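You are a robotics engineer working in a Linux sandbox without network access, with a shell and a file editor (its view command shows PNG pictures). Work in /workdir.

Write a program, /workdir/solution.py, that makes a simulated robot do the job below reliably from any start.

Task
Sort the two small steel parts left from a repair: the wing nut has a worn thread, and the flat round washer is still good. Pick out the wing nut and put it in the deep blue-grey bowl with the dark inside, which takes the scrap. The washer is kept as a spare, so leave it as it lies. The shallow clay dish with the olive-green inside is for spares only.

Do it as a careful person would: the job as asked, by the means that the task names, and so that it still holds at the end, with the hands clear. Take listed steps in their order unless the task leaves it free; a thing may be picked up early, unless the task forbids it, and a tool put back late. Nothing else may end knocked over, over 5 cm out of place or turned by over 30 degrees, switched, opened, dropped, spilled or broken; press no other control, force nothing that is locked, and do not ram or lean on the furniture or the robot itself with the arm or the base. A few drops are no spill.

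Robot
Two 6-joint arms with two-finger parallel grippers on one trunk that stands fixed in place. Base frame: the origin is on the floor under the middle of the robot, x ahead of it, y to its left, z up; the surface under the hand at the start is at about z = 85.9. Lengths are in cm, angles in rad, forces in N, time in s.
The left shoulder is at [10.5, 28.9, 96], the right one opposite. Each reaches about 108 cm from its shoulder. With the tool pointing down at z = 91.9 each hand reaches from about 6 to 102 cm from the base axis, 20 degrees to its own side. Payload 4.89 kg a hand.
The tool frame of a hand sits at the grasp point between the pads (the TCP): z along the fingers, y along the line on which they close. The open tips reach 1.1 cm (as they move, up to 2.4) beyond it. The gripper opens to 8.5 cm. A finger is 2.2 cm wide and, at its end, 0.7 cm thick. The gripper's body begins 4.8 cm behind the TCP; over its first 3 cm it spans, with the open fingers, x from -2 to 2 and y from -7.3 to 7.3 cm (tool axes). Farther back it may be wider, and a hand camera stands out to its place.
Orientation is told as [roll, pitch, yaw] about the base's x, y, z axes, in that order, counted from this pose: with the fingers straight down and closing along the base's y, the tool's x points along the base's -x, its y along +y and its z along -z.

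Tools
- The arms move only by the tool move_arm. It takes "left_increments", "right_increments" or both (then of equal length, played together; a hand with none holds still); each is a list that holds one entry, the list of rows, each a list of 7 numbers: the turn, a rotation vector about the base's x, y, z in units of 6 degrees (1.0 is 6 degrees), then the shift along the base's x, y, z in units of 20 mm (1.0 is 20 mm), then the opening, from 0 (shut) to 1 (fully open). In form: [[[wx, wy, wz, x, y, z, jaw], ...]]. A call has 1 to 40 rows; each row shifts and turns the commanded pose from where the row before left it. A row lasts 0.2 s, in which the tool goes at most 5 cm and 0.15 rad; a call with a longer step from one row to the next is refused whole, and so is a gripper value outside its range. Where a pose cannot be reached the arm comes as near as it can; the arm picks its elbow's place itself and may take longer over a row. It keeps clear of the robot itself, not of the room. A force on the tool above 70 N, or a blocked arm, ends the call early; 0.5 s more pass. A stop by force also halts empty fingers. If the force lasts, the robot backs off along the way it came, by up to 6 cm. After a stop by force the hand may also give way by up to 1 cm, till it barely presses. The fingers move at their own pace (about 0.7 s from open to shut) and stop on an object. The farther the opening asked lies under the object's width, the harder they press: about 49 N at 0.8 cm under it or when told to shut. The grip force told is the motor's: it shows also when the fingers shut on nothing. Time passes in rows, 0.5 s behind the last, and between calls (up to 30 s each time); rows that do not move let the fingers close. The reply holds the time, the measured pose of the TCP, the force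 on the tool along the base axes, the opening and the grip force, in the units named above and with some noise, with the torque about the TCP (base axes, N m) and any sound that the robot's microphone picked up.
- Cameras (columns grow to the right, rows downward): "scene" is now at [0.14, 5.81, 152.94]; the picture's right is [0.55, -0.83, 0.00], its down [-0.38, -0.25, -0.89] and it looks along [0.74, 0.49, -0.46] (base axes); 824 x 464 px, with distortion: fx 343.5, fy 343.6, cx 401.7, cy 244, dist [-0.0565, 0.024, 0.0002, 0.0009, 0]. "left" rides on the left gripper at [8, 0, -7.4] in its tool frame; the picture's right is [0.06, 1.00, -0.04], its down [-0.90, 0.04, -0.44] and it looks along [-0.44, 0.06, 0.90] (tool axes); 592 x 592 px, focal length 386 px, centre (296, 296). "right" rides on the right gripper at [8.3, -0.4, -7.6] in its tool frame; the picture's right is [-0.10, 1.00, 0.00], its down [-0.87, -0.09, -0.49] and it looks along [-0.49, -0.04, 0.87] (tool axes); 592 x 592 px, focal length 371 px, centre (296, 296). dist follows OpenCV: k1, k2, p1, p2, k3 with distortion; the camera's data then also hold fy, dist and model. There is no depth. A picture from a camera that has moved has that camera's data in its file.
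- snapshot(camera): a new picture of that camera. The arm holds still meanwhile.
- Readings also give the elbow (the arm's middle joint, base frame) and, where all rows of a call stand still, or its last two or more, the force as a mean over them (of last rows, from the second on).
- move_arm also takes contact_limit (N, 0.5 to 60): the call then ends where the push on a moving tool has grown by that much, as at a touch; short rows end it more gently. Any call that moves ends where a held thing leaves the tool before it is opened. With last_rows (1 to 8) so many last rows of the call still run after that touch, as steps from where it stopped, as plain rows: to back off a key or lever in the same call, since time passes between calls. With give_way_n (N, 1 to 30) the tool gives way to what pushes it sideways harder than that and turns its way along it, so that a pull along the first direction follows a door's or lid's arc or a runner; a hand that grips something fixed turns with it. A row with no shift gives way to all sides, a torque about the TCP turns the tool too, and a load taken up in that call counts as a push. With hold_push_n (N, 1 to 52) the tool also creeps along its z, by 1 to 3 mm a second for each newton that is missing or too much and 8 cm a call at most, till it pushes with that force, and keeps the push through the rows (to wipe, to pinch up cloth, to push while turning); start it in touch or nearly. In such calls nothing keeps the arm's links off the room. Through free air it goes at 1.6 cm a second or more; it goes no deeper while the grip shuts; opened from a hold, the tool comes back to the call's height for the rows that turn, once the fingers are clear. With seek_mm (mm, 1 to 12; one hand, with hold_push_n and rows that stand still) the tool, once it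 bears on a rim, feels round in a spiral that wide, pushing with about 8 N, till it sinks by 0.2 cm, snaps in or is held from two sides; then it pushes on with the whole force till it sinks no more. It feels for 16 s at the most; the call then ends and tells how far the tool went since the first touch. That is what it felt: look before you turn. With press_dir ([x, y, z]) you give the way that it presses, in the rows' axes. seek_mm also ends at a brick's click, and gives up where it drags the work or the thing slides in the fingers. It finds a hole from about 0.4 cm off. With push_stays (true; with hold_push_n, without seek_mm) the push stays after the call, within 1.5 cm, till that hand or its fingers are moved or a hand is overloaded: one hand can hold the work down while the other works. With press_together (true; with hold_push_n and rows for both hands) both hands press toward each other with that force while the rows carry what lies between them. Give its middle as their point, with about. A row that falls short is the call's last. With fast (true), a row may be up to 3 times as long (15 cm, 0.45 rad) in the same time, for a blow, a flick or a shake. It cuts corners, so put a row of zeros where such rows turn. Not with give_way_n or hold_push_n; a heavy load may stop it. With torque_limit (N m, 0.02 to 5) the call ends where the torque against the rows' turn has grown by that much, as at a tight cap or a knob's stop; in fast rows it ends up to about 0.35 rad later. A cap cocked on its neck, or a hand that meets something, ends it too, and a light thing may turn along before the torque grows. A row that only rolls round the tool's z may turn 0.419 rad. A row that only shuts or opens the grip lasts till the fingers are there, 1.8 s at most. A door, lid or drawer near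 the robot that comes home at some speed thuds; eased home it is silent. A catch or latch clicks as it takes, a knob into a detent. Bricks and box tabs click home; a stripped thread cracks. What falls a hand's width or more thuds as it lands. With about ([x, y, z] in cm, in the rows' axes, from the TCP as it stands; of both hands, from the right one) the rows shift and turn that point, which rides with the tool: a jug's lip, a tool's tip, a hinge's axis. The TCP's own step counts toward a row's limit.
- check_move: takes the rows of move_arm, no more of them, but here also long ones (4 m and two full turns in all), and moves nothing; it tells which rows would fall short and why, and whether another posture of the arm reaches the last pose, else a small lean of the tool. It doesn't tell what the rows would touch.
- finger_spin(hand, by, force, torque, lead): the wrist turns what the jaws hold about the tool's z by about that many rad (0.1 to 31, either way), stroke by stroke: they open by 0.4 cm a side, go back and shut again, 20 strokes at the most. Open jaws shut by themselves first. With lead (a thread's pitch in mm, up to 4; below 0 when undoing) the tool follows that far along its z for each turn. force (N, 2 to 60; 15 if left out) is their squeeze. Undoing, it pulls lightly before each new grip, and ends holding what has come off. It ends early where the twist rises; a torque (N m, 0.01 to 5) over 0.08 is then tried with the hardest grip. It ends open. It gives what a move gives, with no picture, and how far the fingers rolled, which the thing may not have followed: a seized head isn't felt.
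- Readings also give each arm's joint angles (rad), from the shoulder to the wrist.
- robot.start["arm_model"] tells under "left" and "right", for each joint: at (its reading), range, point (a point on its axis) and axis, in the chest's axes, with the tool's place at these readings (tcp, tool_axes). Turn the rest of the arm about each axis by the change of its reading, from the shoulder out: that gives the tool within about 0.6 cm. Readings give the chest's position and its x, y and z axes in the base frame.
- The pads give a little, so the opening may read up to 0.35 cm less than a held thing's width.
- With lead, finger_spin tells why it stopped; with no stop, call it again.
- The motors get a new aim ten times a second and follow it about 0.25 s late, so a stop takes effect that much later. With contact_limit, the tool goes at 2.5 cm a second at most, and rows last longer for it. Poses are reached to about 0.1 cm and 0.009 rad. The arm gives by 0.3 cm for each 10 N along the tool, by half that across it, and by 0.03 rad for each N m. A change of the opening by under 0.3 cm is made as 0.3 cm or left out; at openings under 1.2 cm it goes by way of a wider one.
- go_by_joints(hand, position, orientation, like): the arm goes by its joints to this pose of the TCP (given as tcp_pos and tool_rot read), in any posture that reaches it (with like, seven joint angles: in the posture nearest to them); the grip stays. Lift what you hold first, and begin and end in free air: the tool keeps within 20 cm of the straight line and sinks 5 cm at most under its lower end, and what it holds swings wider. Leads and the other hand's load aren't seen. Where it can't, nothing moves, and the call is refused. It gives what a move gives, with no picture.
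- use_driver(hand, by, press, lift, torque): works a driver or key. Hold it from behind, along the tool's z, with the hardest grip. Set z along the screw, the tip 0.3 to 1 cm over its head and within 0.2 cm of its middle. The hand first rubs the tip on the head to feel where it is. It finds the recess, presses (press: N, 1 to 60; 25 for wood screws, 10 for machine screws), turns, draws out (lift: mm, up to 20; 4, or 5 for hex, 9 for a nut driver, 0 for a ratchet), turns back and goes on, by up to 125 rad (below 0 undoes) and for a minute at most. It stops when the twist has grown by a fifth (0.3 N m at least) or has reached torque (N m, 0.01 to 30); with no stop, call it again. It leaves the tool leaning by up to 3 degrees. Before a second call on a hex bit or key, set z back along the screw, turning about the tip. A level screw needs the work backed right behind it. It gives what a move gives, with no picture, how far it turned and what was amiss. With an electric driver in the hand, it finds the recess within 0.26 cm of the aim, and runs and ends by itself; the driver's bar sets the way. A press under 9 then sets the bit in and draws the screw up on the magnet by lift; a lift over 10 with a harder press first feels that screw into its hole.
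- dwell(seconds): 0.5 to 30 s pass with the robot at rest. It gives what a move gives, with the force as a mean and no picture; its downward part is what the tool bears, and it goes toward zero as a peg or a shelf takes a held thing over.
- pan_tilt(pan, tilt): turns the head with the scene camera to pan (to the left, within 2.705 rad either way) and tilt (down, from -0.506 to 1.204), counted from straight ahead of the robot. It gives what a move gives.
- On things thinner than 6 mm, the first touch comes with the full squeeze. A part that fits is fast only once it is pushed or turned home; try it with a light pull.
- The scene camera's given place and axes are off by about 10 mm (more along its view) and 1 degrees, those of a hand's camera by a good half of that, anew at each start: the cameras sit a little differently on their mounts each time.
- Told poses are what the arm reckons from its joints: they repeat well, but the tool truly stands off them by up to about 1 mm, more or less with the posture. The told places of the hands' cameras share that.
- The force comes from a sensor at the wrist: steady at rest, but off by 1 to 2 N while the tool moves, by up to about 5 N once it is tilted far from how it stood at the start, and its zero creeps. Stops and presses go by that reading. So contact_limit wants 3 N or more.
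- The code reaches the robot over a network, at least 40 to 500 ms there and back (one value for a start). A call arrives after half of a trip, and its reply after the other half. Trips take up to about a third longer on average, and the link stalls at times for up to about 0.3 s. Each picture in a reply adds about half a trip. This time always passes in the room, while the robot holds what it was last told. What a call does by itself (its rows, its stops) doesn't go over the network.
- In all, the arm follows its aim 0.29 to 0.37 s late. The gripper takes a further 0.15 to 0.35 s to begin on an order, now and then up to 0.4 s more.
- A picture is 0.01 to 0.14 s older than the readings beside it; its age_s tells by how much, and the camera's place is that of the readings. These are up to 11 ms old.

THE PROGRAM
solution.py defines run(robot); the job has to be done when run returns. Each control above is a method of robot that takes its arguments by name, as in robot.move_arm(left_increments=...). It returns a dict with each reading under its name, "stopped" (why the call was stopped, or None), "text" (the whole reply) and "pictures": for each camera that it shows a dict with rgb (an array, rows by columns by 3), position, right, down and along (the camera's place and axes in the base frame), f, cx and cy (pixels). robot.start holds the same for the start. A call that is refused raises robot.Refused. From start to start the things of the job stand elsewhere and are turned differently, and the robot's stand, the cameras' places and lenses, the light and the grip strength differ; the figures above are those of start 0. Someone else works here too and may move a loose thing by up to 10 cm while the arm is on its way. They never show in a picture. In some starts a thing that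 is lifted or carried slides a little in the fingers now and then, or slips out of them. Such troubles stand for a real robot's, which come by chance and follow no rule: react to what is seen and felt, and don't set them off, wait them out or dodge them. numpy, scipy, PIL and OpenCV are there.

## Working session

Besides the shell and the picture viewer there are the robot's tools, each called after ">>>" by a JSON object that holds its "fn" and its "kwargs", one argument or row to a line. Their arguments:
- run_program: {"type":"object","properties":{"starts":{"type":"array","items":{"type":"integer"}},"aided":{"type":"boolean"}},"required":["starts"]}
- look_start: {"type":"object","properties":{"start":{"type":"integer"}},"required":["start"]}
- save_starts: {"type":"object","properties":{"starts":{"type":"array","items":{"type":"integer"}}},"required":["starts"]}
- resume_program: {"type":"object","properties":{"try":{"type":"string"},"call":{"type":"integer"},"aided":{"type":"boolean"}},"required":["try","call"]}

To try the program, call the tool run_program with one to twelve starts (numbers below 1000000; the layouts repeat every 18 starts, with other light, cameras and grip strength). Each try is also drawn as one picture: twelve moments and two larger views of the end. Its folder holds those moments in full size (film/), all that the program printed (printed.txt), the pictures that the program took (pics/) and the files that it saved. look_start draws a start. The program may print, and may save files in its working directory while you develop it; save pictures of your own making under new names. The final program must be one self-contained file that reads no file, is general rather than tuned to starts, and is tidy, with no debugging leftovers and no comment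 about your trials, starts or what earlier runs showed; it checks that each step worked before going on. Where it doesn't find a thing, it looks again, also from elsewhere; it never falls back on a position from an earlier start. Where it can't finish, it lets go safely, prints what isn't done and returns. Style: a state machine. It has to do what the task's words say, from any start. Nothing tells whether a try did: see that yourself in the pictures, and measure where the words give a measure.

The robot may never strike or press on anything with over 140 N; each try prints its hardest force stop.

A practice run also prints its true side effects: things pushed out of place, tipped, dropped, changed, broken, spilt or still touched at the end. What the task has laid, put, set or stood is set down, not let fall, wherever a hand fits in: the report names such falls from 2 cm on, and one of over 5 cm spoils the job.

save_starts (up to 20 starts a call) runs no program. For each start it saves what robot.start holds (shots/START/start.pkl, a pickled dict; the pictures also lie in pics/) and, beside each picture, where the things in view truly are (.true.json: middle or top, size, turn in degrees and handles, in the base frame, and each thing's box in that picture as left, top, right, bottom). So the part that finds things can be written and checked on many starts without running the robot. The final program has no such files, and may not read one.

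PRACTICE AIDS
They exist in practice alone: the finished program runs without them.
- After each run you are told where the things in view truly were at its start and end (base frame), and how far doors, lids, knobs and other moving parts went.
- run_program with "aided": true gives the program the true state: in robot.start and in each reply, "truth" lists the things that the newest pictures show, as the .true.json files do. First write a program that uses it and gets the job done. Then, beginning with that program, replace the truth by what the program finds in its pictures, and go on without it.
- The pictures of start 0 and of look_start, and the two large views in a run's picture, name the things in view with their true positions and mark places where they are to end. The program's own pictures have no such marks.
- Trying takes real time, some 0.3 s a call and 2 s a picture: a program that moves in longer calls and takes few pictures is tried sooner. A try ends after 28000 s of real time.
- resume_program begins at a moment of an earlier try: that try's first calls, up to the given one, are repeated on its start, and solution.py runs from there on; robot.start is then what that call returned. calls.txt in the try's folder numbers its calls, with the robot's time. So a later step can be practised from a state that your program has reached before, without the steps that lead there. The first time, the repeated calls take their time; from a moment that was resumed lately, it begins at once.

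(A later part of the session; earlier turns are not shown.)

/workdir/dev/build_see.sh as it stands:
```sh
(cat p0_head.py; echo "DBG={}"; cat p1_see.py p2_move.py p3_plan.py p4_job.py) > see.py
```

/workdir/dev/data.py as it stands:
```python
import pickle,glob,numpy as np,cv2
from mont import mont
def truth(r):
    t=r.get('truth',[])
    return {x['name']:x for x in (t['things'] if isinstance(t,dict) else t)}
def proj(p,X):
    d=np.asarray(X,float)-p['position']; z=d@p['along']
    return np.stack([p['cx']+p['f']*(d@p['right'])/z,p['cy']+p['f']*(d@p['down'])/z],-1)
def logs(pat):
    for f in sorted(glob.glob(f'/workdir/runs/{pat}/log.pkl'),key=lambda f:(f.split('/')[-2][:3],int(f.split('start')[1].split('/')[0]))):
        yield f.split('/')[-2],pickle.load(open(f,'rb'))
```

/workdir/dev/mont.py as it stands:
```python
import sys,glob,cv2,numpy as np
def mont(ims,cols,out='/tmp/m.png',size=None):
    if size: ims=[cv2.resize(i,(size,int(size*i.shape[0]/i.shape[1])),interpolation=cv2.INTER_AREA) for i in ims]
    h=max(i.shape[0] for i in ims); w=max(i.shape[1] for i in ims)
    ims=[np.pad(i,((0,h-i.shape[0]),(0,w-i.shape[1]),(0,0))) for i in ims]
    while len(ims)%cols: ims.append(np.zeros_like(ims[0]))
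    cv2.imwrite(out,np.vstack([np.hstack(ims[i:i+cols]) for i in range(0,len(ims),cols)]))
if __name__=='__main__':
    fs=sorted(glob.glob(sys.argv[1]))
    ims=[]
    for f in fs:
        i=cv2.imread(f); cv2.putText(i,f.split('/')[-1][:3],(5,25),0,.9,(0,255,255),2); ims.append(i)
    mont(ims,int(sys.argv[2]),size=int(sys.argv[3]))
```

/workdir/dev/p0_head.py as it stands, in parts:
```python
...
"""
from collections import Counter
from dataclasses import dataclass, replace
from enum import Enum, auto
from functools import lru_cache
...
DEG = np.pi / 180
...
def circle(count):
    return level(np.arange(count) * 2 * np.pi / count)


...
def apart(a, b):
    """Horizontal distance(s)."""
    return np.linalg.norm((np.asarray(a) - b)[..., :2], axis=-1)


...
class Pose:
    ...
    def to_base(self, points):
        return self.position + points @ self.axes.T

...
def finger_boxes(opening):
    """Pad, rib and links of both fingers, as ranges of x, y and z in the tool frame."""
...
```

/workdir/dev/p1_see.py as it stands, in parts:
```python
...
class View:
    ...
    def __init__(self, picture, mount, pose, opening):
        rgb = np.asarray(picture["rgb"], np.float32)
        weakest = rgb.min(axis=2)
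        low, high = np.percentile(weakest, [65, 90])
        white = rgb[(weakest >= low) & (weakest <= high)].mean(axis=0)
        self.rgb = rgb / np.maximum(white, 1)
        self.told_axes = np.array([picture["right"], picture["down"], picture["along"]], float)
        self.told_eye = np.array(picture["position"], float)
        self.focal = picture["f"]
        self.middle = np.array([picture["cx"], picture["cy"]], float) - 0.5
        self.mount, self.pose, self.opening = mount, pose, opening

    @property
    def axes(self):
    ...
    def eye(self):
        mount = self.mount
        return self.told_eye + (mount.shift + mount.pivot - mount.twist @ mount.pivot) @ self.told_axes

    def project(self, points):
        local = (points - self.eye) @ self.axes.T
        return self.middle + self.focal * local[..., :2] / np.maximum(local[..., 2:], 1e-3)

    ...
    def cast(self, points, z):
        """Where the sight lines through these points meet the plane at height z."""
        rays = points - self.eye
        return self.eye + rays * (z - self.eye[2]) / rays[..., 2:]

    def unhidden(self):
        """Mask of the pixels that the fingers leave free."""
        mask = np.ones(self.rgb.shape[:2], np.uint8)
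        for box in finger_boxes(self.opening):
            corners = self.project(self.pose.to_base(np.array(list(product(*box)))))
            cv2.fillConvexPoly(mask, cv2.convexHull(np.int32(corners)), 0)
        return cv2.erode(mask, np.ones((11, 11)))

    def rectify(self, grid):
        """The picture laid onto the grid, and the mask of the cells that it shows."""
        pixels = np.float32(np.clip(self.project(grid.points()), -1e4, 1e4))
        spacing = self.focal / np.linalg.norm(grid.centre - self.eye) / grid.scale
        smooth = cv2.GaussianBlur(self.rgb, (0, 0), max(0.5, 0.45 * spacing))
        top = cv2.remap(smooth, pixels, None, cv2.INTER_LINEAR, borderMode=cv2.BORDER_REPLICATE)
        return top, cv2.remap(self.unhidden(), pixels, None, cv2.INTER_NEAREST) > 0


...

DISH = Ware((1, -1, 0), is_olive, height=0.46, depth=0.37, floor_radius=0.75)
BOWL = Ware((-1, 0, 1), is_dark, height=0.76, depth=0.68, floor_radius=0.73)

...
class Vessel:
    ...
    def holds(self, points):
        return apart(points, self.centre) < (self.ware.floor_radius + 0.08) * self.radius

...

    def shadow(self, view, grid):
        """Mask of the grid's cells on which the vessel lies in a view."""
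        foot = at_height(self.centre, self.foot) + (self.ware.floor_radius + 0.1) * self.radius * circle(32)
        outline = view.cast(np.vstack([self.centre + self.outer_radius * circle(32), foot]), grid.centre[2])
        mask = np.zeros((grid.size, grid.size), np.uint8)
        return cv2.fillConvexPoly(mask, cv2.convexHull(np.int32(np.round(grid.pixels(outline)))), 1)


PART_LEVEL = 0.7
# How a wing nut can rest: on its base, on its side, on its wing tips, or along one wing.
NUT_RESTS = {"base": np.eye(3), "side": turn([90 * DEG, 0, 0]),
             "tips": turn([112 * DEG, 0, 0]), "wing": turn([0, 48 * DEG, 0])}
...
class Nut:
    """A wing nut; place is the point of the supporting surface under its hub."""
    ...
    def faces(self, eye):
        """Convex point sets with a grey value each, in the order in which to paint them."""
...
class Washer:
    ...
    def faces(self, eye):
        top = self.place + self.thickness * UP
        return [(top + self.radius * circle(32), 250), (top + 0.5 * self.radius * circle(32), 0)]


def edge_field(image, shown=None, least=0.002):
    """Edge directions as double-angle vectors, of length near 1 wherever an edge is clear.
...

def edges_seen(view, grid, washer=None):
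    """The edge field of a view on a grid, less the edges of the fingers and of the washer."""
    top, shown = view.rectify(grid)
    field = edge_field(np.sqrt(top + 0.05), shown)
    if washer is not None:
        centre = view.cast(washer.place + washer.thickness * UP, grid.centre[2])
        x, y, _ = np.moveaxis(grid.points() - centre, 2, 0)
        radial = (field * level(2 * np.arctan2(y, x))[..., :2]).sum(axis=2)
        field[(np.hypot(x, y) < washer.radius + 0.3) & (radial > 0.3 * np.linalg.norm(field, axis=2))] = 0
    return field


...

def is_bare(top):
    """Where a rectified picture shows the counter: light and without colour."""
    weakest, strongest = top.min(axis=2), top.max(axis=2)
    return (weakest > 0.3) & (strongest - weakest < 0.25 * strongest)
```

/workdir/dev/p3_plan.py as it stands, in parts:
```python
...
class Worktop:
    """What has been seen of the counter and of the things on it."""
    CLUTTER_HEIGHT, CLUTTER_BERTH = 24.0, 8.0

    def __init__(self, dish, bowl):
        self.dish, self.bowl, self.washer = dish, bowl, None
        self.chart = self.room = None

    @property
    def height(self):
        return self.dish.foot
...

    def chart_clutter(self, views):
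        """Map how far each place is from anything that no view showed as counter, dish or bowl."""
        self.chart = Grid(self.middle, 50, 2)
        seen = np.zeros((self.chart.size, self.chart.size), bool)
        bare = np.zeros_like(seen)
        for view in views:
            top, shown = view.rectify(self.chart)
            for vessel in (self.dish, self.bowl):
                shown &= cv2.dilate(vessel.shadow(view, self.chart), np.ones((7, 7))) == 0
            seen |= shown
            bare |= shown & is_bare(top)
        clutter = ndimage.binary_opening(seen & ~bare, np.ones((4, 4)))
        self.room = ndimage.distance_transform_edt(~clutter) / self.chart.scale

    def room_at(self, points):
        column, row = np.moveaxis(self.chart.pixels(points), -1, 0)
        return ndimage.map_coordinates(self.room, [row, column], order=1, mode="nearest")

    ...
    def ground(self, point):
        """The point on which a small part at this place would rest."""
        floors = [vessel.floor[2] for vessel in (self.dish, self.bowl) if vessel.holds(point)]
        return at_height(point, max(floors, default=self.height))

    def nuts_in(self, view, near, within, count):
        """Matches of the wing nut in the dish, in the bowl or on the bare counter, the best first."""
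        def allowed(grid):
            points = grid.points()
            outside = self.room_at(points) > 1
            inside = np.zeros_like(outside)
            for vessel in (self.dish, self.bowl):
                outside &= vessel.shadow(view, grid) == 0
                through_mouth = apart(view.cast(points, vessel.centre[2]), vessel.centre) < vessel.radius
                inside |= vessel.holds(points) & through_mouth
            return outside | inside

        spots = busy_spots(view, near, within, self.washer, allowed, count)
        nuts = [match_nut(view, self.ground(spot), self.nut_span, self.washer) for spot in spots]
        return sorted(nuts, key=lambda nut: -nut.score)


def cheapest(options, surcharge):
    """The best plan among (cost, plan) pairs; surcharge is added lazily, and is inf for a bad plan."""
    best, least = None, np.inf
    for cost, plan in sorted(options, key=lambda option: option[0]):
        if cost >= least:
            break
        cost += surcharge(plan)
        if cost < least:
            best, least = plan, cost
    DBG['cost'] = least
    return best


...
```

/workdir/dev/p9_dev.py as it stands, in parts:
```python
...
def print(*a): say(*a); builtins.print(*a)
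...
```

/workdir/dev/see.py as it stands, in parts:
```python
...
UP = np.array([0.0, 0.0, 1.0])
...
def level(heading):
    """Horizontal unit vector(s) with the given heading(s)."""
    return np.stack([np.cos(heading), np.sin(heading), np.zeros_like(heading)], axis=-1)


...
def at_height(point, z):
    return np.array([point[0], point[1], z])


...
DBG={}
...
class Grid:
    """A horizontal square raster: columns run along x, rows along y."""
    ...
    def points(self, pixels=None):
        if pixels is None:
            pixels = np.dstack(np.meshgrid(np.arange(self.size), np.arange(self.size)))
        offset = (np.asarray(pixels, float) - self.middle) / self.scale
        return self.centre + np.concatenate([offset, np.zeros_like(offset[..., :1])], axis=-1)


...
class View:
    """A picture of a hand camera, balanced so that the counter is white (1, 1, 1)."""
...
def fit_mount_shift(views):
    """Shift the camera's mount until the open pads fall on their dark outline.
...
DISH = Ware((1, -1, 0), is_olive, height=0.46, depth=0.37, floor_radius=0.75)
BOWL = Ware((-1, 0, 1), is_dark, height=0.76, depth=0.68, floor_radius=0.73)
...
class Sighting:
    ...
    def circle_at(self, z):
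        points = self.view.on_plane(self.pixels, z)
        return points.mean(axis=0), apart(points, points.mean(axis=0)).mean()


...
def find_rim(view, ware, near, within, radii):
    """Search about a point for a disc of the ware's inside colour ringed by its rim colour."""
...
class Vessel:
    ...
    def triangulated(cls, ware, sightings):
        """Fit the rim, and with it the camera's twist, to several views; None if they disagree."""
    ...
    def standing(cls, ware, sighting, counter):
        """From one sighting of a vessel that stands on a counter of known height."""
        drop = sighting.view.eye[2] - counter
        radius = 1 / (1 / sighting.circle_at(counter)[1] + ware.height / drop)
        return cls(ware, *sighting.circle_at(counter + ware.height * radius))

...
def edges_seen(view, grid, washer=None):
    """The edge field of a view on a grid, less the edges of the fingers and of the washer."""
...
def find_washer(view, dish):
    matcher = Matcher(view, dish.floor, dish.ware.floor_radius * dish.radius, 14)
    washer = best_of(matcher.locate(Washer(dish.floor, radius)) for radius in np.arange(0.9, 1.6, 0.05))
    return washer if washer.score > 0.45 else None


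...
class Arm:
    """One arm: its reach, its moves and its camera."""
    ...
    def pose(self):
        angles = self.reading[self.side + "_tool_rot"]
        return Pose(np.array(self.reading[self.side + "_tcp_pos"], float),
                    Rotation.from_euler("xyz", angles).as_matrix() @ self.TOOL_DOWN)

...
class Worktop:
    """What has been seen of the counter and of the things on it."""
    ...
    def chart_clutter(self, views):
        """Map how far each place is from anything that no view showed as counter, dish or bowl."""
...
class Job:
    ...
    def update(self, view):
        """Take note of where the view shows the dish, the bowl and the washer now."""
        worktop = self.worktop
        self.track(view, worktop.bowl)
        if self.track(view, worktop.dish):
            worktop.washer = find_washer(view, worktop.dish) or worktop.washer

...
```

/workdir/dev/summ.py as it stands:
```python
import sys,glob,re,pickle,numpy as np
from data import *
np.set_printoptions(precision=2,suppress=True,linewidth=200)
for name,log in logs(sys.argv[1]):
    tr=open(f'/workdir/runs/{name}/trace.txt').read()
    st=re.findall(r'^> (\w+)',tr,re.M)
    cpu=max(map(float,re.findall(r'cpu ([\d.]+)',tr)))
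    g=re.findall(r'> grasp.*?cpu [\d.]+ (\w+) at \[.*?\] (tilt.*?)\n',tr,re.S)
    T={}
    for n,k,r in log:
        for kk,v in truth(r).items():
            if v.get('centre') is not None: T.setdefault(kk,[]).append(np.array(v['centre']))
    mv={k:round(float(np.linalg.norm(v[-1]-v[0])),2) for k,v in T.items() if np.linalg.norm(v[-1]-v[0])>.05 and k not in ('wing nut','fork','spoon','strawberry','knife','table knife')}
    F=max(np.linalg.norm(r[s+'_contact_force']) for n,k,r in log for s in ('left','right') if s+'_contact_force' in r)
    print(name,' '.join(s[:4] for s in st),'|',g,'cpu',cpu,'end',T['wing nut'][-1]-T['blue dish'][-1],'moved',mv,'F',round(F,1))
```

```bash
cd /workdir/dev && python3 summ.py '009_*' | cut -c1-260; grep -v -e 'rim ' -e '   dish' ../runs/009_start114/trace.txt | cut -c1-150 | head -120; python3 mont.py '/workdir/runs/009_start114/pics/0[1-5]*_left.png' 4 400
```

```text
009_start110 surv meas insp appr gras carr set_ veri insp fini | [('left', 'tilt 39 head 5 w=1.18')] cpu 4.0 end [-0.1  0.  -1.1] moved {} F 2.1
009_start111 surv meas insp appr insp appr gras carr set_ veri insp fini | [('left', 'tilt 35 head 10 w=1.40')] cpu 4.1 end [-0.1  0.1 -1.2] moved {'blue dish': 0.1} F 2.4
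009_start113 surv meas insp appr gras carr set_ veri insp fini | [('left', 'tilt 39 head 5 w=1.22')] cpu 3.6 end [ 0.  -0.1 -1.1] moved {} F 1.6
009_start114 surv meas insp appr gras carr reco sear insp sear insp sear insp appr insp sear insp appr insp sear insp sear insp sear insp sear insp sear insp appr chan surv meas insp sear insp sear reco sear reco sear reco sear reco give | [('left', 'tilt 23 h
009_start115 surv chan surv meas insp appr gras carr set_ veri insp fini | [('right', 'tilt 31 head -5 w=1.24')] cpu 4.1 end [ 0.2 -0.1 -1.4] moved {} F 2.1
009_start117 surv meas insp appr gras carr set_ veri insp fini | [('left', 'tilt 39 head 10 w=1.25')] cpu 4.2 end [-0.2  0.1 -1.3] moved {} F 2.2
009_start118 surv meas insp appr gras carr set_ veri insp fini | [('left', 'tilt 39 head 10 w=1.33')] cpu 4.1 end [-0.2  0.  -1.3] moved {} F 5.2
009_start120 surv meas insp appr gras carr set_ veri insp fini | [('left', 'tilt 31 head 0 w=1.23')] cpu 3.6 end [ 0.  -0.1 -1.2] moved {} F 1.7
009_start121 surv meas insp appr gras carr set_ veri insp fini | [('left', 'tilt 39 head 10 w=1.16')] cpu 3.8 end [-0.2 -0.2 -1.1] moved {} F 2.2
009_start122 surv meas insp appr gras carr set_ veri insp fini | [('left', 'tilt 23 head -5 w=1.44')] cpu 4.1 end [ 0.2 -0.1 -1.3] moved {} F 2.0
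009_start123 surv meas insp appr gras carr set_ veri insp fini | [('left', 'tilt 35 head 5 w=1.16')] cpu 4.2 end [-0.1 -0.1 -1.1] moved {} F 4.3
009_start125 surv meas insp appr gras carr set_ veri insp fini | [('left', 'tilt 19 head -0 w=1.23')] cpu 3.8 end [ 0.   0.2 -1.1] moved {} F 2.7
> survey t=0.0
   pic 1
   pic 2
   cpu 1.7 left at [ 51.99   9.95 121.89] tilt 55 head 5 w=8.50
> measure t=12.4
   pic 3
   pic 4
   cpu 0.9 left at [76.81 17.22 97.07] tilt 27 head 20 w=8.50
> inspect t=19.3
   pic 5
     match base [79.23 16.49 87.43] yaw 21 span 3.18 s=0.61
     match wing [79.2  16.48 87.43] yaw 15 span 2.98 s=0.41
     match wing [75.63 20.69 87.43] yaw 262 span 3.08 s=0.19
   cpu 3.7 left at [77.24 17.33 96.45] tilt 27 head 20 w=8.50
> approach t=21.0
   pic 6
     match base [79.21 16.47 87.43] yaw 21 span 3.39 s=0.52
   cpu 1.5 left at [78.81 16.32 93.39] tilt 23 head 20 w=2.93
> grasp t=28.3
   cpu 0.0 left at [78.86 16.32 93.41] tilt 23 head 20 w=1.20
> carry t=36.6
   stopped: stopped in row 5 (left hand): the held thing left the tool; the commanded pose is now the measured one
   cpu 0.3 left at [73.95 19.28 96.31] tilt 23 head 24 w=0.00
CARRY: stopped in row 5 (left hand): the held thing left the tool; the commanded pose is now the measured one
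> recover t=38.5
   cpu 0.0 left at [73.95 19.28 96.32] tilt 23 head 24 w=2.00
> search t=41.7
   pic 7
     match tips [81.59 20.83 87.43] yaw 141 span 3.59 s=0.22
     match wing [84.48 14.85 87.43] yaw 76 span 2.98 s=0.32
     match tips [81.68 20.89 87.43] yaw 135 span 3.49 s=0.23
     match tips [86.29 14.43 86.9 ] yaw 212 span 3.29 s=0.28
     match tips [81.69 32.77 86.9 ] yaw 158 span 2.98 s=0.28
     match wing [64.9  32.99 87.45] yaw 158 span 2.98 s=0.24
   cpu 7.3 left at [ 69.47  17.17 101.86] tilt 31 head 25 w=8.48
> inspect t=46.1
   pic 8
     match tips [81.4  20.81 87.43] yaw 141 span 3.29 s=0.21
     match base [84.26 13.79 87.43] yaw 44 span 2.98 s=0.22
     match tips [85.87 21.47 87.43] yaw 346 span 2.98 s=0.22
   pic 9
     match tips [81.43 20.77 87.43] yaw 140 span 3.18 s=0.20
     match base [82.82 12.32 86.9 ] yaw 32 span 2.98 s=0.27
     match wing [85.71 21.72 87.43] yaw 292 span 3.08 s=0.24
   cpu 8.0 left at [79.78 17.07 98.48] tilt 27 head 25 w=8.48
> search t=61.0
   cpu 0.0 left at [79.78 17.07 98.48] tilt 27 head 25 w=8.48
> inspect t=61.0
   pic 10
     match base [93.2  12.28 86.9 ] yaw 93 span 3.59 s=0.24
     match tips [82.22 20.19 87.43] yaw 182 span 2.98 s=0.12
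     match wing [82.77 12.29 86.9 ] yaw 194 span 2.98 s=0.29
   pic 11
     match side [81.84 20.81 87.43] yaw 136 span 2.98 s=0.18
     match base [83.59 13.42 87.43] yaw 44 span 3.08 s=0.20
     match base [93.15 16.72 86.9 ] yaw 93 span 3.59 s=0.21
   cpu 8.2 left at [81.05 16.85 97.92] tilt 31 head 20 w=8.48
> search t=71.9
   pic 12
     match tips [81.5  20.81 87.43] yaw 141 span 3.49 s=0.21
     match wing [64.18 32.72 86.9 ] yaw 134 span 2.98 s=0.28
     match wing [81.71 32.62 86.9 ] yaw 122 span 3.59 s=0.30
     match wing [79.36 37.5  86.9 ] yaw 298 span 2.98 s=0.28
     match tips [81.5  20.84 87.43] yaw 141 span 3.39 s=0.22
     match side [84.83 -1.43 86.9 ] yaw 72 span 3.49 s=0.21
   cpu 8.0 left at [ 75.46  16.63 102.34] tilt 31 head 20 w=8.48
> inspect t=77.7
   pic 13
     match wing [81.62 33.01 86.9 ] yaw 123 span 3.18 s=0.34
     match side [87.61 33.88 86.9 ] yaw 195 span 3.18 s=0.28
     match side [79.46 38.26 86.9 ] yaw 68 span 2.98 s=0.33
   cpu 4.3 left at [77.63 28.53 97.93] tilt 39 head 45 w=8.48
> approach t=88.2
   pic 14
     match wing [82.5  33.79 86.9 ] yaw 292 span 3.08 s=0.35
   cpu 4.9 left at [81.59 32.97 92.8 ] tilt 3 head 120 w=2.95
> inspect t=101.4
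   pic 15
     match base [82.71 33.89 86.9 ] yaw 128 span 3.39 s=0.27
     match base [80.23 38.11 86.9 ] yaw 86 span 3.18 s=0.31
     match base [88.13 31.89 86.9 ] yaw 3 span 3.18 s=0.26
   pic 16
     match wing [82.98 33.18 86.9 ] yaw 115 span 3.69 s=0.28
     match base [86.84 31.73 86.9 ] yaw 160 span 3.08 s=0.26
     match wing [80.45 37.59 86.9 ] yaw 308 span 3.39 s=0.22
   cpu 9.4 left at [78.93 28.58 97.87] tilt 35 head 75 w=8.50
> search t=114.8
   cpu 0.0 left at [78.93 28.58 97.87] tilt 35 head 75 w=8.50
> inspect t=114.8
   pic 17
     match wing [83.68 32.73 86.9 ] yaw 125 span 2.98 s=0.35
     match wing [75.64 39.14 87.45] yaw 99 span 2.98 s=0.18
     match base [75.57 35.5  87.45] yaw 74 span 2.98 s=0.20
   cpu 4.9 left at [73.93 35.55 97.9 ] tilt 39 head 20 w=8.50
> approach t=123.2
   pic 18
     match base [83.47 34.48 86.9 ] yaw 123 span 3.90 s=0.30
   cpu 4.8 left at [83.67 32.65 92.74] tilt 3 head 125 w=2.80
> inspect t=138.2
   pic 19
     match wing [84.84 33.03 86.9 ] yaw 140 span 2.98 s=0.30
     match side [89.48 35.58 86.9 ] yaw 15 span 2.98 s=0.25
     match tips [90.96 31.99 86.9 ] yaw 315 span 3.59 s=0.26
   pic 20
     match wing [84.74 32.93 86.9 ] yaw 136 span 2.98 s=0.28
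     match base [89.22 32.61 86.9 ] yaw 176 span 3.18 s=0.26
     match wing [77.64 37.92 86.9 ] yaw 84 span 2.98 s=0.18
   cpu 9.0 left at [79.1  27.28 97.93] tilt 39 head 85 w=8.50
> search t=150.9
   pic 21
     match wing [64.23 36.06 87.45] yaw 129 span 2.98 s=0.12
     match base [74.31 18.78 86.9 ] yaw 81 span 2.98 s=0.28
     match side [67.83 34.16 87.45] yaw 123 span 2.98 s=0.12
     match base [85.13 33.38 86.9 ] yaw 162 span 3.79 s=0.33
     match side [67.85 34.13 87.45] yaw 123 span 2.98 s=0.12
     match side [67.71 34.04 87.45] yaw 124 span 2.98 s=0.11
   cpu 7.3 left at [ 67.2   32.91 102.38] tilt 31 head 75 w=8.50
> inspect t=157.2
   pic 22
     match side [89.21 34.44 86.9 ] yaw 204 span 3.29 s=0.32
```

View /tmp/m.png

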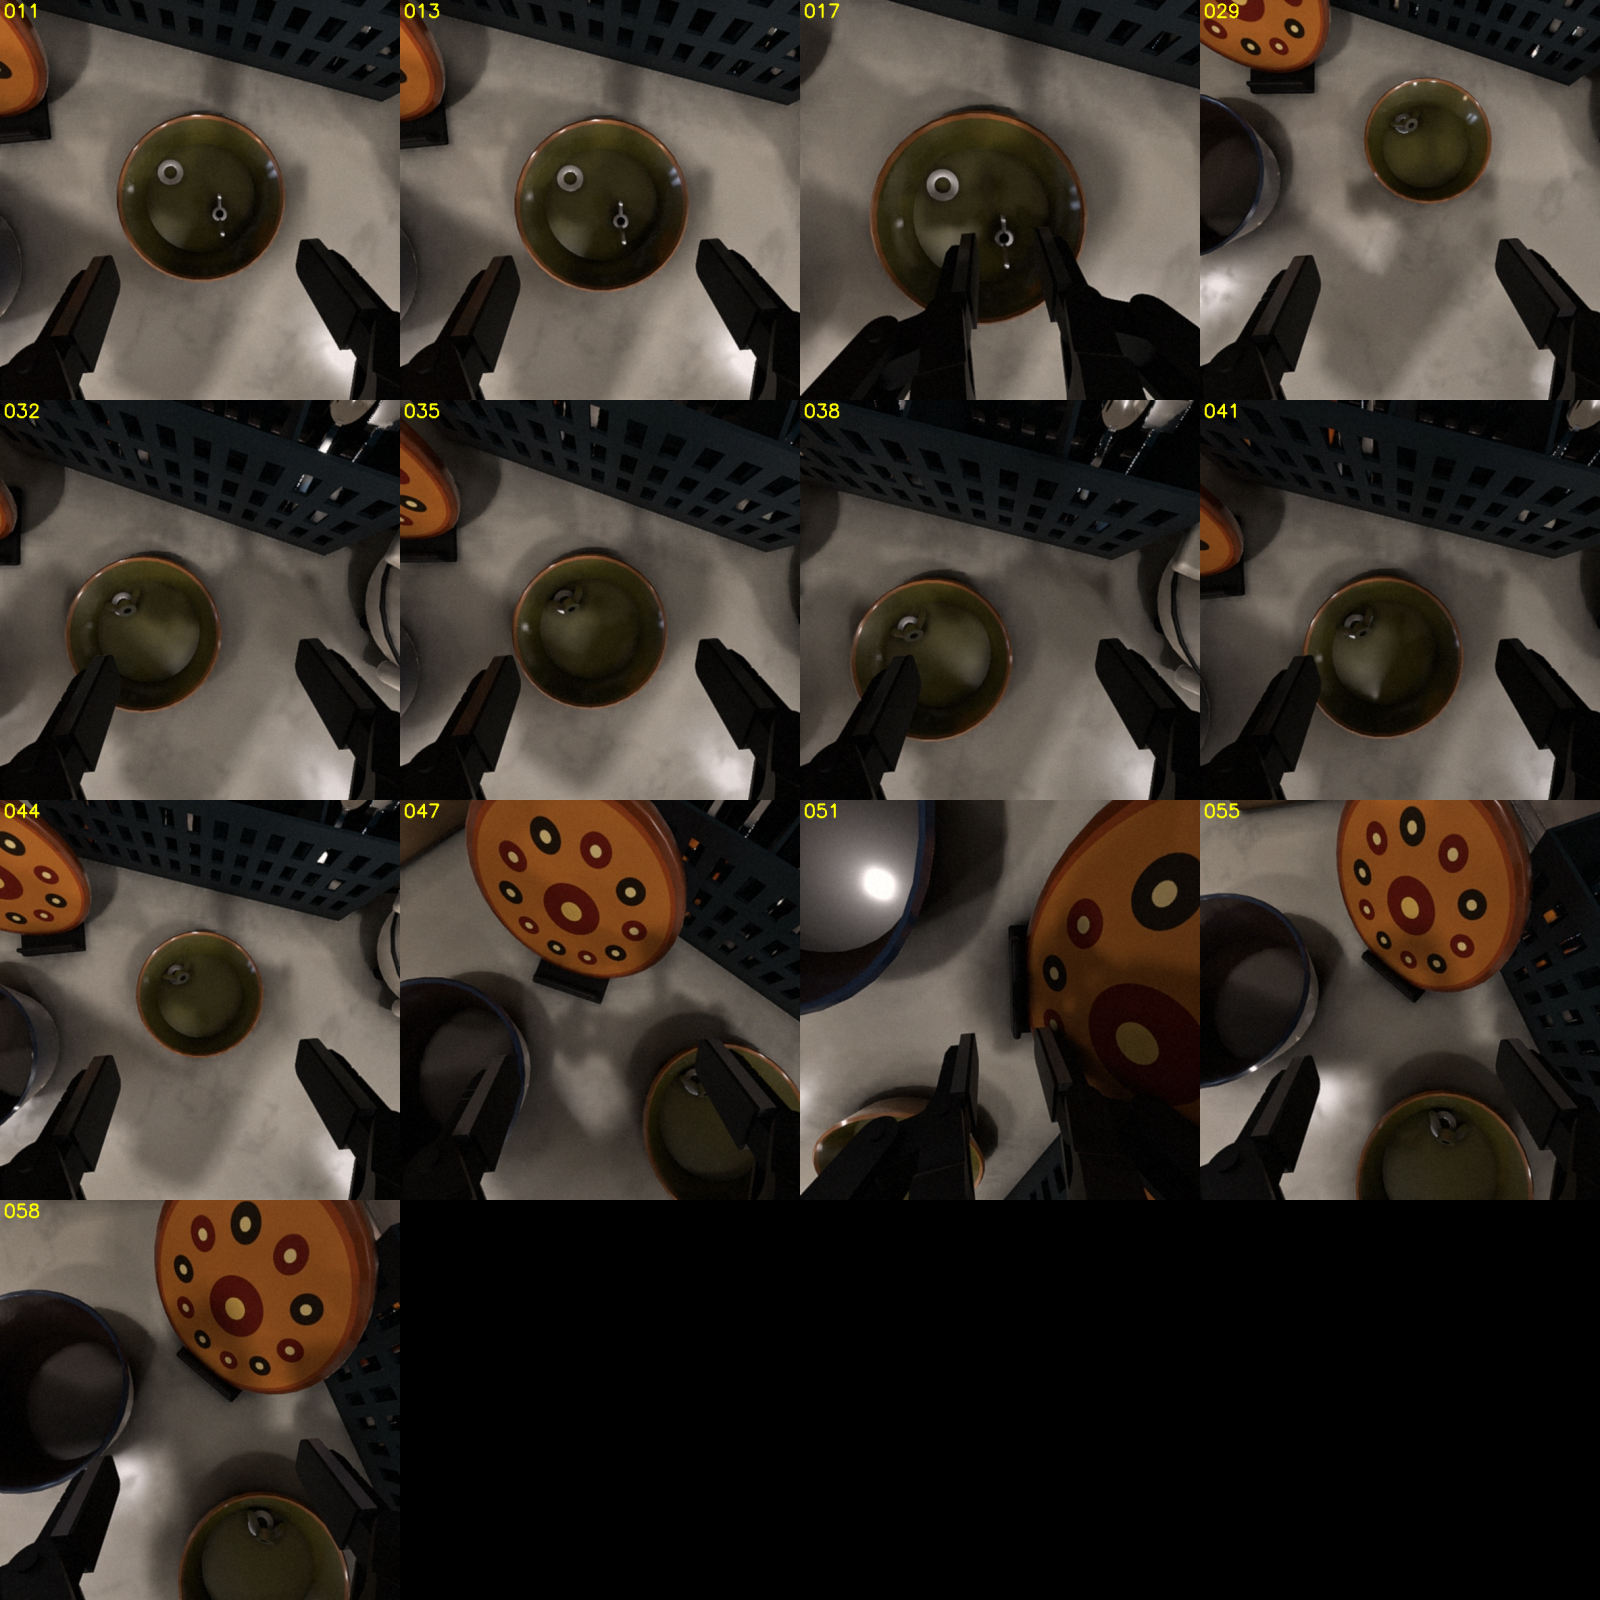

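```bash
cd /workdir/dev && cat > replay.py <<'EOF'
"""Rebuild views/worktop from a dev log."""
import pickle,numpy as np
from see import *
from data import *
np.set_printoptions(precision=2,suppress=True,linewidth=200)
def rebuild(log):
    class R: start=log[0][2]
    arms={s:Arm(R,s) for s in('left','right')}
    V=[];rd=R.start
    for n,k,r in log[1:]:
        if n=='move_arm': rd=r
        else:
            a=arms[k['camera']]; a.reading=rd
            v=View(r['pictures'][a.side],a.mount,a.pose,a.opening); v.state=k['state']; v.T=truth(r); v.side=a.side; v.n=len(V)+1; V.append(v)
    side=next(v.side for v in V if v.state=='measure')
    i=next(i for i,v in enumerate(V) if v.state=='inspect')
    first=[v for v in V[:i] if v.side==side]
    fit_mount_shift(first[:-1])
    T={}
    for v in first: T.update(v.T)
    def top(k): return at_height(T[k]['centre'],T[k]['foot_top_z'][1])
    S=[find_rim(v,DISH,top('clay dish'),8,(5,7.5)) for v in first]
    dish=Vessel.triangulated(DISH,[s for s in S if s])
    B=max([s for s in (find_rim(v,BOWL,top('blue dish'),8,(6,8.6)) for v in first) if s],key=lambda s:s.share)
    W=Worktop(dish,Vessel.standing(BOWL,B,dish.foot)); W.chart_clutter(first); W.washer=find_washer(V[i],dish)
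    return [v for v in V[i:] if v.side==side],first,W,arms[side]
EOF
cat > t_floor.py <<'EOF'
from replay import *
for name,log in logs('00[89]_*'):
    V,F,W,a=rebuild(log)
    out=[]
    for ves,v in ((W.dish,V[0]),(W.bowl,V[-1])):
        s=find_rim(v,ves.ware,ves.centre,3,(ves.radius-.3,ves.radius+.3))
        if s is None: continue
        ves.centre=s.circle_at(ves.centre[2])[0]
        g=Grid(ves.floor,ves.radius,16); f=edges_seen(v,g)
        x,y,_=np.moveaxis(g.points()-ves.floor,2,0)
        rad=(f*level(2*np.arctan2(y,x))[...,:2]).sum(2); r=np.hypot(x,y)/ves.radius
        ks=np.arange(.6,.9,.005); sc=[rad[np.abs(r-k)<.008].mean() for k in ks]
        out.append((round(ks[np.argmax(sc)],3),round(max(sc),2)))
    w=W.washer; g=Grid(w.place+.3*UP,2,30); f=edges_seen(V[0],g); x,y,_=np.moveaxis(g.points()-w.place,2,0)
    rad=(f*level(2*np.arctan2(y,x))[...,:2]).sum(2); r=np.hypot(x,y)/w.radius
    print(name,np.array(out).ravel(),round(w.radius,2),V[0].T['washer']['size'],''.join(str(int(max(0,rad[np.abs(r-k)<.03].mean())*10)) for k in np.arange(.1,1.5,.05)))
EOF
python3 t_floor.py
```

```text
008_start1 [0.78 0.43 0.79 0.28] 1.15 [2.4, 2.4, 0.3] 0000002443420000144443100010
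008_start4 [0.78 0.43 0.79 0.31] 1.35 [2.8, 2.8, 0.3] 0000001465300000146531110000
008_start5 [0.78 0.46 0.84 0.39] 1.15 [2.4, 2.4, 0.3] 0001124566422232457642000000
008_start8 [0.78 0.29 0.83 0.31] 1.2 [2.5, 2.5, 0.3] 0000024576433222357742000000
008_start11 [0.78 0.29 0.83 0.29] 1.3 [2.7, 2.7, 0.3] 0000002565211112256531110000
008_start16 [0.78 0.31 0.79 0.3 ] 1.3 [2.7, 2.7, 0.3] 0000002455311101245531010000
009_start110 [0.78 0.27 0.83 0.31] 1.1 [2.3, 2.3, 0.3] 0000102576311111147641000000
009_start111 [0.78 0.37 0.8  0.38] 1.3 [2.7, 2.7, 0.3] 0000002455310000145542110000
009_start113 [0.78 0.47 0.83 0.37] 1.1 [2.4, 2.4, 0.3] 0011212444543322345544211100
009_start114 [0.78 0.31 0.85 0.15] 1.0 [2.2, 2.2, 0.2] 0000024544332112455444321000
009_start115 [0.78 0.31 0.83 0.22] 1.3 [2.7, 2.7, 0.3] 0000002444310000134431000000
009_start117 [0.78 0.43 0.8  0.55] 1.3 [2.8, 2.8, 0.3] 0000000366310000136641110000
009_start118 [0.78 0.43 0.8  0.36] 1.2 [2.5, 2.5, 0.3] 0000013565410000146643111000
009_start120 [0.78 0.35 0.8  0.49] 1.2 [2.5, 2.5, 0.3] 0001111587311111147852110000
009_start121 [0.78 0.35 0.84 0.37] 1.0 [2.2, 2.2, 0.2] 0011134555543243456655321000
009_start122 [0.78 0.34 0.8  0.21] 1.1 [2.3, 2.3, 0.3] 0000013433321000244333100000
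009_start123 [0.78 0.42 0.83 0.28] 1.2 [2.5, 2.5, 0.3] 0011123455432223346542100000
009_start125 [0.78 0.26 0.81 0.2 ] 1.15 [2.4, 2.4, 0.3] 0000003444421000244443100000
```

```bash
cd /workdir/dev && mkdir -p old1 && cp p*.py old1/ && python3 - <<'EOF'
def cut(s,a,b): 
    i=s.index(a); return s[i:s.index(b,i)] if b else s[i:]
s=open('p0_head.py').read()
s=s.replace("from collections import Counter\n","from collections import Counter\nfrom copy import copy\n")
open('p0_head.py','w').write(s)

s=open('p1_see.py').read()
s=s.replace("floor_radius=0.75","floor_radius=0.78").replace("floor_radius=0.73","floor_radius=0.79").replace("(self.ware.floor_radius + 0.1)","(self.ware.floor_radius + 0.08)")
s=s.replace('''        self.mount, self.pose, self.opening = mount, pose, opening
''','''        self.mount, self.pose, self.opening = mount, pose, opening
        self.wanted = np.ones(weakest.shape, np.uint8)
''')
s=s.replace(cut(s,'    def unhidden(self):','    def rectify'),'''    def hull(self, points):
        """Mask of the pixels that a convex thing covers."""
        pixels = np.int32(np.clip(self.project(points), -1e4, 1e4))
        return cv2.fillConvexPoly(np.zeros_like(self.wanted), cv2.convexHull(pixels), 1)

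    def unhidden(self):
        """Mask of the pixels that the fingers leave free."""
        fingers = [self.hull(self.pose.to_base(np.array(list(product(*box))))) for box in finger_boxes(self.opening)]
        return 1 - cv2.dilate(np.max(fingers, axis=0), np.ones((11, 11)))

    def only(self, mask):
        view = copy(self)
        view.wanted = np.uint8(mask)
        return view

''')
s=s.replace("cv2.remap(self.unhidden(), pixels","cv2.remap(self.wanted & self.unhidden(), pixels")
s=s.replace(cut(s,'    def shadow(self, view, grid):','PART_LEVEL = 0.7'),'''    def mouth(self):
        return self.centre + 0.95 * self.radius * circle(32)

    def outline(self, margin):
        foot_radius = (self.ware.floor_radius + 0.08) * self.radius
        return np.vstack([self.centre + (self.outer_radius + margin) * circle(32),
                          at_height(self.centre, self.foot) + (foot_radius + margin) * circle(32)])


''')
s=s.replace(cut(s,'def edges_seen(','def is_bare'),'''def edges_seen(view, grid, rings=()):
    """The edge field of a view on a grid, less the edges along known rings (centre and radius)."""
    top, shown = view.rectify(grid)
    field = edge_field(np.sqrt(top + 0.05), shown)
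    for centre, radius in rings:
        ring = view.cast(centre + radius * circle(2), grid.centre[2])
        x, y, _ = np.moveaxis(grid.points() - ring.mean(axis=0), 2, 0)
        radial = (field * level(2 * np.arctan2(y, x))[..., :2]).sum(axis=2)
        on_ring = np.abs(np.hypot(x, y) - apart(*ring) / 2) < 0.22
        field[on_ring & (radial > 0.7 * np.linalg.norm(field, axis=2))] = 0
    return field


class Matcher:
    """Slides the drawn outline of a small part over a round patch, in several views at once."""
    PART_REACH = 3.4

    def __init__(self, views, near, within, scale, rings=()):
        self.views = views
        self.places = Grid(near, within, scale)
        self.allowed = apart(self.places.points(), near) <= within
        self.stencil = Grid(near + PART_LEVEL * UP, self.PART_REACH, scale)
        patch = Grid(self.stencil.centre, (self.places.middle + self.stencil.middle - 0.5) / scale, scale)
        self.fields = [edges_seen(view, patch, rings) for view in views]

    def outline(self, view, part):
        drawing = np.zeros((self.stencil.size, self.stencil.size), np.uint8)
        for points, grey in replace(part, place=self.places.centre).faces(view.eye):
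            pixels = self.stencil.pixels(view.cast(points, self.stencil.centre[2]))
            cv2.fillConvexPoly(drawing, cv2.convexHull(np.int32(np.round(16 * pixels))), grey, cv2.LINE_8, 4)
        outline = edge_field(drawing / 255, least=0.08)
        return outline / (np.linalg.norm(outline, axis=2).sum() + 1)

    def locate(self, part):
        """The part at its best place in the patch, with the share of its outline found there."""
        scores = [cv2.matchTemplate(field, self.outline(view, part), cv2.TM_CCORR)
                  for view, field in zip(self.views, self.fields)]
        _, best, _, pixel = cv2.minMaxLoc(np.mean(scores, axis=0) * self.allowed)
        return replace(part, place=self.places.points(pixel), score=best)


def best_of(parts):
    return max(parts, key=lambda part: part.score, default=None)


def find_washer(view, dish):
    matcher = Matcher([view], dish.floor, dish.ware.floor_radius * dish.radius, 14)
    washer = best_of(matcher.locate(Washer(dish.floor, radius)) for radius in np.arange(0.9, 1.6, 0.05))
    return washer if washer.score > 0.45 else None


def match_nut(views, near, span, rings):
    """The best match, however poor, of a wing nut on the surface close to a point."""
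    coarse = Matcher(views, near, 1.8, 14, rings)
    matches = []
    for rest in NUT_RESTS:
        yaws = np.arange(0, 180 if rest == "base" else 360, 7.5) * DEG
        nut = best_of(coarse.locate(Nut(near, rest, yaw, k * span)) for yaw in yaws for k in (0.95, 1.05))
        fine = Matcher(views, nut.place, 0.5, 20, rings)
        for step in (3 * DEG, 1.5 * DEG):
            nut = best_of(fine.locate(replace(nut, yaw=nut.yaw + k * step)) for k in range(-2, 3))
            nut = best_of(fine.locate(replace(nut, span=k * span)) for k in np.arange(0.88, 1.16, 0.03))
            nut = best_of(fine.locate(replace(nut, tallness=k)) for k in (0.48, 0.53, 0.58))
        matches.append(nut)
    DBG['nuts'] = matches
    return best_of(matches)


def busy_spots(views, near, within, rings, count):
    """Places where edges of many directions meet, the busiest first. Long edges cancel out."""
    grid = Grid(near + PART_LEVEL * UP, within + 2, 12)
    busy = 0
    for view in views:
        field = edges_seen(view, grid, rings)
        strength = cv2.GaussianBlur(np.linalg.norm(field, axis=2), (0, 0), 0.3 * grid.scale)
        agreement = np.linalg.norm(cv2.GaussianBlur(field, (0, 0), 0.3 * grid.scale), axis=2)
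        busy += cv2.GaussianBlur(strength - agreement, (0, 0), 0.6 * grid.scale)
    points = grid.points()
    busy *= apart(points, near) < within
    spots = []
    while len(spots) < count and busy.max() > 0:
        spots.append(grid.points(cv2.minMaxLoc(busy)[3]))
        DBG.setdefault('busy', []).append(busy.max())
        busy[apart(points, spots[-1]) < 2.2] = 0
    return spots


def large_patches(mask, least_area):
    _, labels, stats, _ = cv2.connectedComponentsWithStats(np.uint8(mask), connectivity=4)
    return mask & (stats[labels, cv2.CC_STAT_AREA] > least_area)


''')
s=s.replace('''def is_bare(top):
    """Where a rectified picture shows the counter: light and without colour."""
    weakest, strongest = top.min(axis=2), top.max(axis=2)''','''def is_bare(rgb):
    """Where a picture shows the counter: light and without colour."""
    weakest, strongest = rgb.min(axis=2), rgb.max(axis=2)''')
open('p1_see.py','w').write(s)

s=open('p3_plan.py').read()
s=s.replace(cut(s,'    def chart_clutter','    def room_at'),'''    def off_vessels(self, view, margin):
        return (view.hull(self.dish.outline(margin)) | view.hull(self.bowl.outline(margin))) == 0

    def chart_clutter(self, views):
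        """Map how far each place is from anything large that no view showed as counter, dish or bowl."""
        self.chart = Grid(self.middle, 50, 2)
        seen = np.zeros((self.chart.size, self.chart.size), bool)
        bare = np.zeros_like(seen)
        for view in views:
            top, shown = view.only(self.off_vessels(view, 1.2)).rectify(self.chart)
            seen |= shown
            bare |= shown & is_bare(top)
        clutter = large_patches(seen & ~bare, self.CLUTTER_AREA * self.chart.scale ** 2)
        self.room = ndimage.distance_transform_edt(~clutter) / self.chart.scale

''')
s=s.replace("CLUTTER_HEIGHT, CLUTTER_BERTH = 24.0, 8.0","CLUTTER_AREA, CLUTTER_HEIGHT, CLUTTER_BERTH = 15.0, 24.0, 8.0")
s=s.replace(cut(s,'    def nuts_in','def cheapest'),'''    def screened(self, view):
        """The view without the clutter and without the vessels' rims and outsides."""
        outside = self.off_vessels(view, 0.25)
        things = outside & (view.unhidden() > 0) & ~is_bare(cv2.GaussianBlur(view.rgb, (0, 0), 1))
        clutter = large_patches(things, self.CLUTTER_AREA * (view.focal / (view.eye[2] - self.height)) ** 2)
        counter = outside & (cv2.dilate(np.uint8(clutter), np.ones((11, 11))) == 0)
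        return view.only(counter | view.hull(self.dish.mouth()) | view.hull(self.bowl.mouth()))

    def rings(self):
        """The edges of the dish's floor and of the washer."""
        rings = [(self.dish.floor, self.dish.ware.floor_radius * self.dish.radius)]
        if self.washer is not None:
            rings += [(self.washer.place + self.washer.thickness * UP, k * self.washer.radius) for k in (0.5, 1)]
        return rings

    def nuts_in(self, views, near, within, count):
        """Matches of the wing nut in the dish, in the bowl or on the bare counter, the best first."""
        views, rings = [self.screened(view) for view in views], self.rings()
        spots = busy_spots(views, near, within, rings, count)
        nuts = [match_nut(views, self.ground(spot), self.nut_span, rings) for spot in spots]
        return sorted((nut for nut in nuts if self.room_at(nut.place[None]) > 2), key=lambda nut: -nut.score)


''')
open('p3_plan.py','w').write(s)
EOF
sh build_see.sh
cat > t_114.py <<'EOF'
from replay import *
import time
def show(n): return f"{n.rest} {n.place} yaw {n.yaw/DEG:.0f} span {n.span:.2f} s={n.score:.2f}"
name,log=next(logs('009_start114'))
V,F,W,a=rebuild(log)
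by={v.n:v for v in V}
print(by[8].T['wing nut'],by[8].T['washer'])
for ids in ([5],[7],[8],[9],[8,9],[7,8,9],[8,9,10,11],[15,16],[8,15],[8,9,15,19]):
    t=time.time()
    print(ids,[show(n) for n in W.nuts_in([by[i] for i in ids],W.dish.floor,6,3)],round(time.time()-t,1))
for i in (7,12,13,17,21):
    print(i,[show(n) for n in W.nuts_in([by[i]],W.middle,20,5)])
ims=[]
for i in (7,8,13,14,17,21):
    v=W.screened(by[i]); im=np.uint8(np.clip(v.rgb[...,::-1]*200,0,255)); im[(v.wanted&v.unhidden())==0,2]=255; ims.append(im)
ims.append(cv2.resize(cv2.applyColorMap(np.uint8(np.clip(W.room*16,0,255)),2)*(W.room>0)[...,None].astype(np.uint8),(592,592)))
top=by[9].rectify(Grid(W.washer.place,3,60))[0]; ims.append(cv2.resize(np.uint8(np.clip(top[...,::-1]*500,0,255)),(592,592)))
mont(ims,4,size=400)
EOF
python3 t_114.py
```

```text
{'name': 'wing nut', 'centre': [81.6, 21.1, 87.9], 'size': [3.6, 1.2, 1.9], 'yaw': -41.0, 'tilt': 121, 'foot_top_z': [86.8, 89.0]} {'name': 'washer', 'centre': [81.5, 21.3, 87.3], 'size': [2.2, 2.2, 0.2], 'yaw': 20.0, 'tilt': 0, 'foot_top_z': [87.2, 87.4]}
[5] ['base [79.23 16.49 87.43] yaw 21 span 3.18 s=0.61', 'wing [79.2  16.48 87.43] yaw 15 span 2.98 s=0.42', 'tips [79.09 24.55 86.9 ] yaw 189 span 2.98 s=0.19'] 3.7
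[7] ['wing [84.76 14.79 86.9 ] yaw 80 span 2.98 s=0.32', 'tips [81.63 20.88 87.43] yaw 135 span 3.69 s=0.25', 'side [80.55 21.3  87.43] yaw 104 span 3.18 s=0.16'] 3.8
[8] ['tips [81.4  20.8  87.43] yaw 141 span 3.29 s=0.26', 'tips [81.4  20.83 87.43] yaw 138 span 3.29 s=0.26', 'tips [77.13 22.87 87.43] yaw 57 span 3.18 s=0.14'] 3.9
[9] ['tips [81.45 20.78 87.43] yaw 138 span 3.18 s=0.24', 'wing [77.89 23.91 86.9 ] yaw 3 span 3.08 s=0.20', 'wing [81.92 21.45 87.43] yaw 129 span 3.29 s=0.16'] 4.0
[8, 9] ['tips [81.41 20.76 87.43] yaw 140 span 3.18 s=0.24', 'wing [81.95 21.4  87.43] yaw 129 span 3.29 s=0.14', 'wing [78.26 23.66 86.9 ] yaw 196 span 2.98 s=0.12'] 7.5
[7, 8, 9] ['tips [81.46 20.77 87.43] yaw 140 span 3.29 s=0.24', 'wing [84.7  14.79 86.9 ] yaw 75 span 3.08 s=0.11', 'tips [80.04 23.1  86.9 ] yaw 341 span 3.59 s=0.08'] 11.6
[8, 9, 10, 11] ['tips [81.42 20.77 87.43] yaw 140 span 3.39 s=0.25', 'tips [81.43 20.79 87.43] yaw 138 span 3.29 s=0.24', 'side [80.04 23.05 86.9 ] yaw 342 span 3.08 s=0.09'] 16.1
[15, 16] ['tips [81.46 20.85 87.43] yaw 141 span 3.49 s=0.30', 'tips [81.95 22.08 87.43] yaw 271 span 3.69 s=0.14', 'side [82.85 22.11 87.43] yaw 291 span 2.98 s=0.14'] 8.4
[8, 15] ['tips [81.42 20.82 87.43] yaw 140 span 3.29 s=0.25', 'tips [81.35 22.71 87.43] yaw 345 span 3.08 s=0.11', 'side [80.43 23.21 86.9 ] yaw 333 span 2.98 s=0.10'] 7.8
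[8, 9, 15, 19] ['tips [81.43 20.81 87.43] yaw 141 span 3.39 s=0.25', 'tips [81.34 22.68 87.43] yaw 346 span 3.08 s=0.10', 'side [80.14 23.08 86.9 ] yaw 339 span 3.39 s=0.08'] 16.2
7 ['wing [84.74 14.77 86.9 ] yaw 78 span 3.08 s=0.32', 'tips [81.65 20.78 87.43] yaw 128 span 3.59 s=0.22', 'side [80.52 21.3  87.43] yaw 104 span 3.18 s=0.17', 'tips [63.44 37.25 87.45] yaw 294 span 3.08 s=0.11', 'wing [73.47 39.49 86.9 ] yaw 153 span 3.18 s=0.07']
12 ['tips [81.52 20.75 87.43] yaw 142 span 3.39 s=0.24', 'wing [65.72 31.29 86.9 ] yaw 130 span 2.98 s=0.18', 'wing [81.86 21.57 87.43] yaw 290 span 3.18 s=0.15', 'side [82.56 20.42 87.43] yaw 256 span 3.49 s=0.12', 'base [77.66 14.5  87.43] yaw 129 span 3.29 s=0.07']
13 ['wing [80.22 23.25 87.43] yaw 348 span 3.08 s=0.14', 'tips [67.16 41.35 87.45] yaw 266 span 3.39 s=0.12', 'tips [67.2  41.29 87.45] yaw 262 span 3.49 s=0.12', 'side [70.84 40.98 87.45] yaw 321 span 2.98 s=0.10', 'wing [68.71 42.01 87.45] yaw 216 span 3.08 s=0.10']
17 ['tips [81.69 20.77 87.43] yaw 142 span 3.39 s=0.24', 'side [73.45 39.78 87.45] yaw 255 span 3.29 s=0.13', 'side [68.99 33.82 87.45] yaw 96 span 3.29 s=0.06', 'side [69.01 33.86 87.45] yaw 96 span 3.29 s=0.06', 'side [71.22 35.95 87.45] yaw 234 span 2.98 s=0.05']
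21 ['side [67.85 34.16 87.45] yaw 123 span 2.98 s=0.13', 'wing [66.54 43.67 86.9 ] yaw -2 span 3.18 s=0.12', 'side [67.82 34.15 87.45] yaw 123 span 2.98 s=0.12', 'wing [64.24 36.05 87.45] yaw 129 span 2.98 s=0.12', 'wing [70.16 43.77 86.9 ] yaw 186 span 3.49 s=0.09']
```

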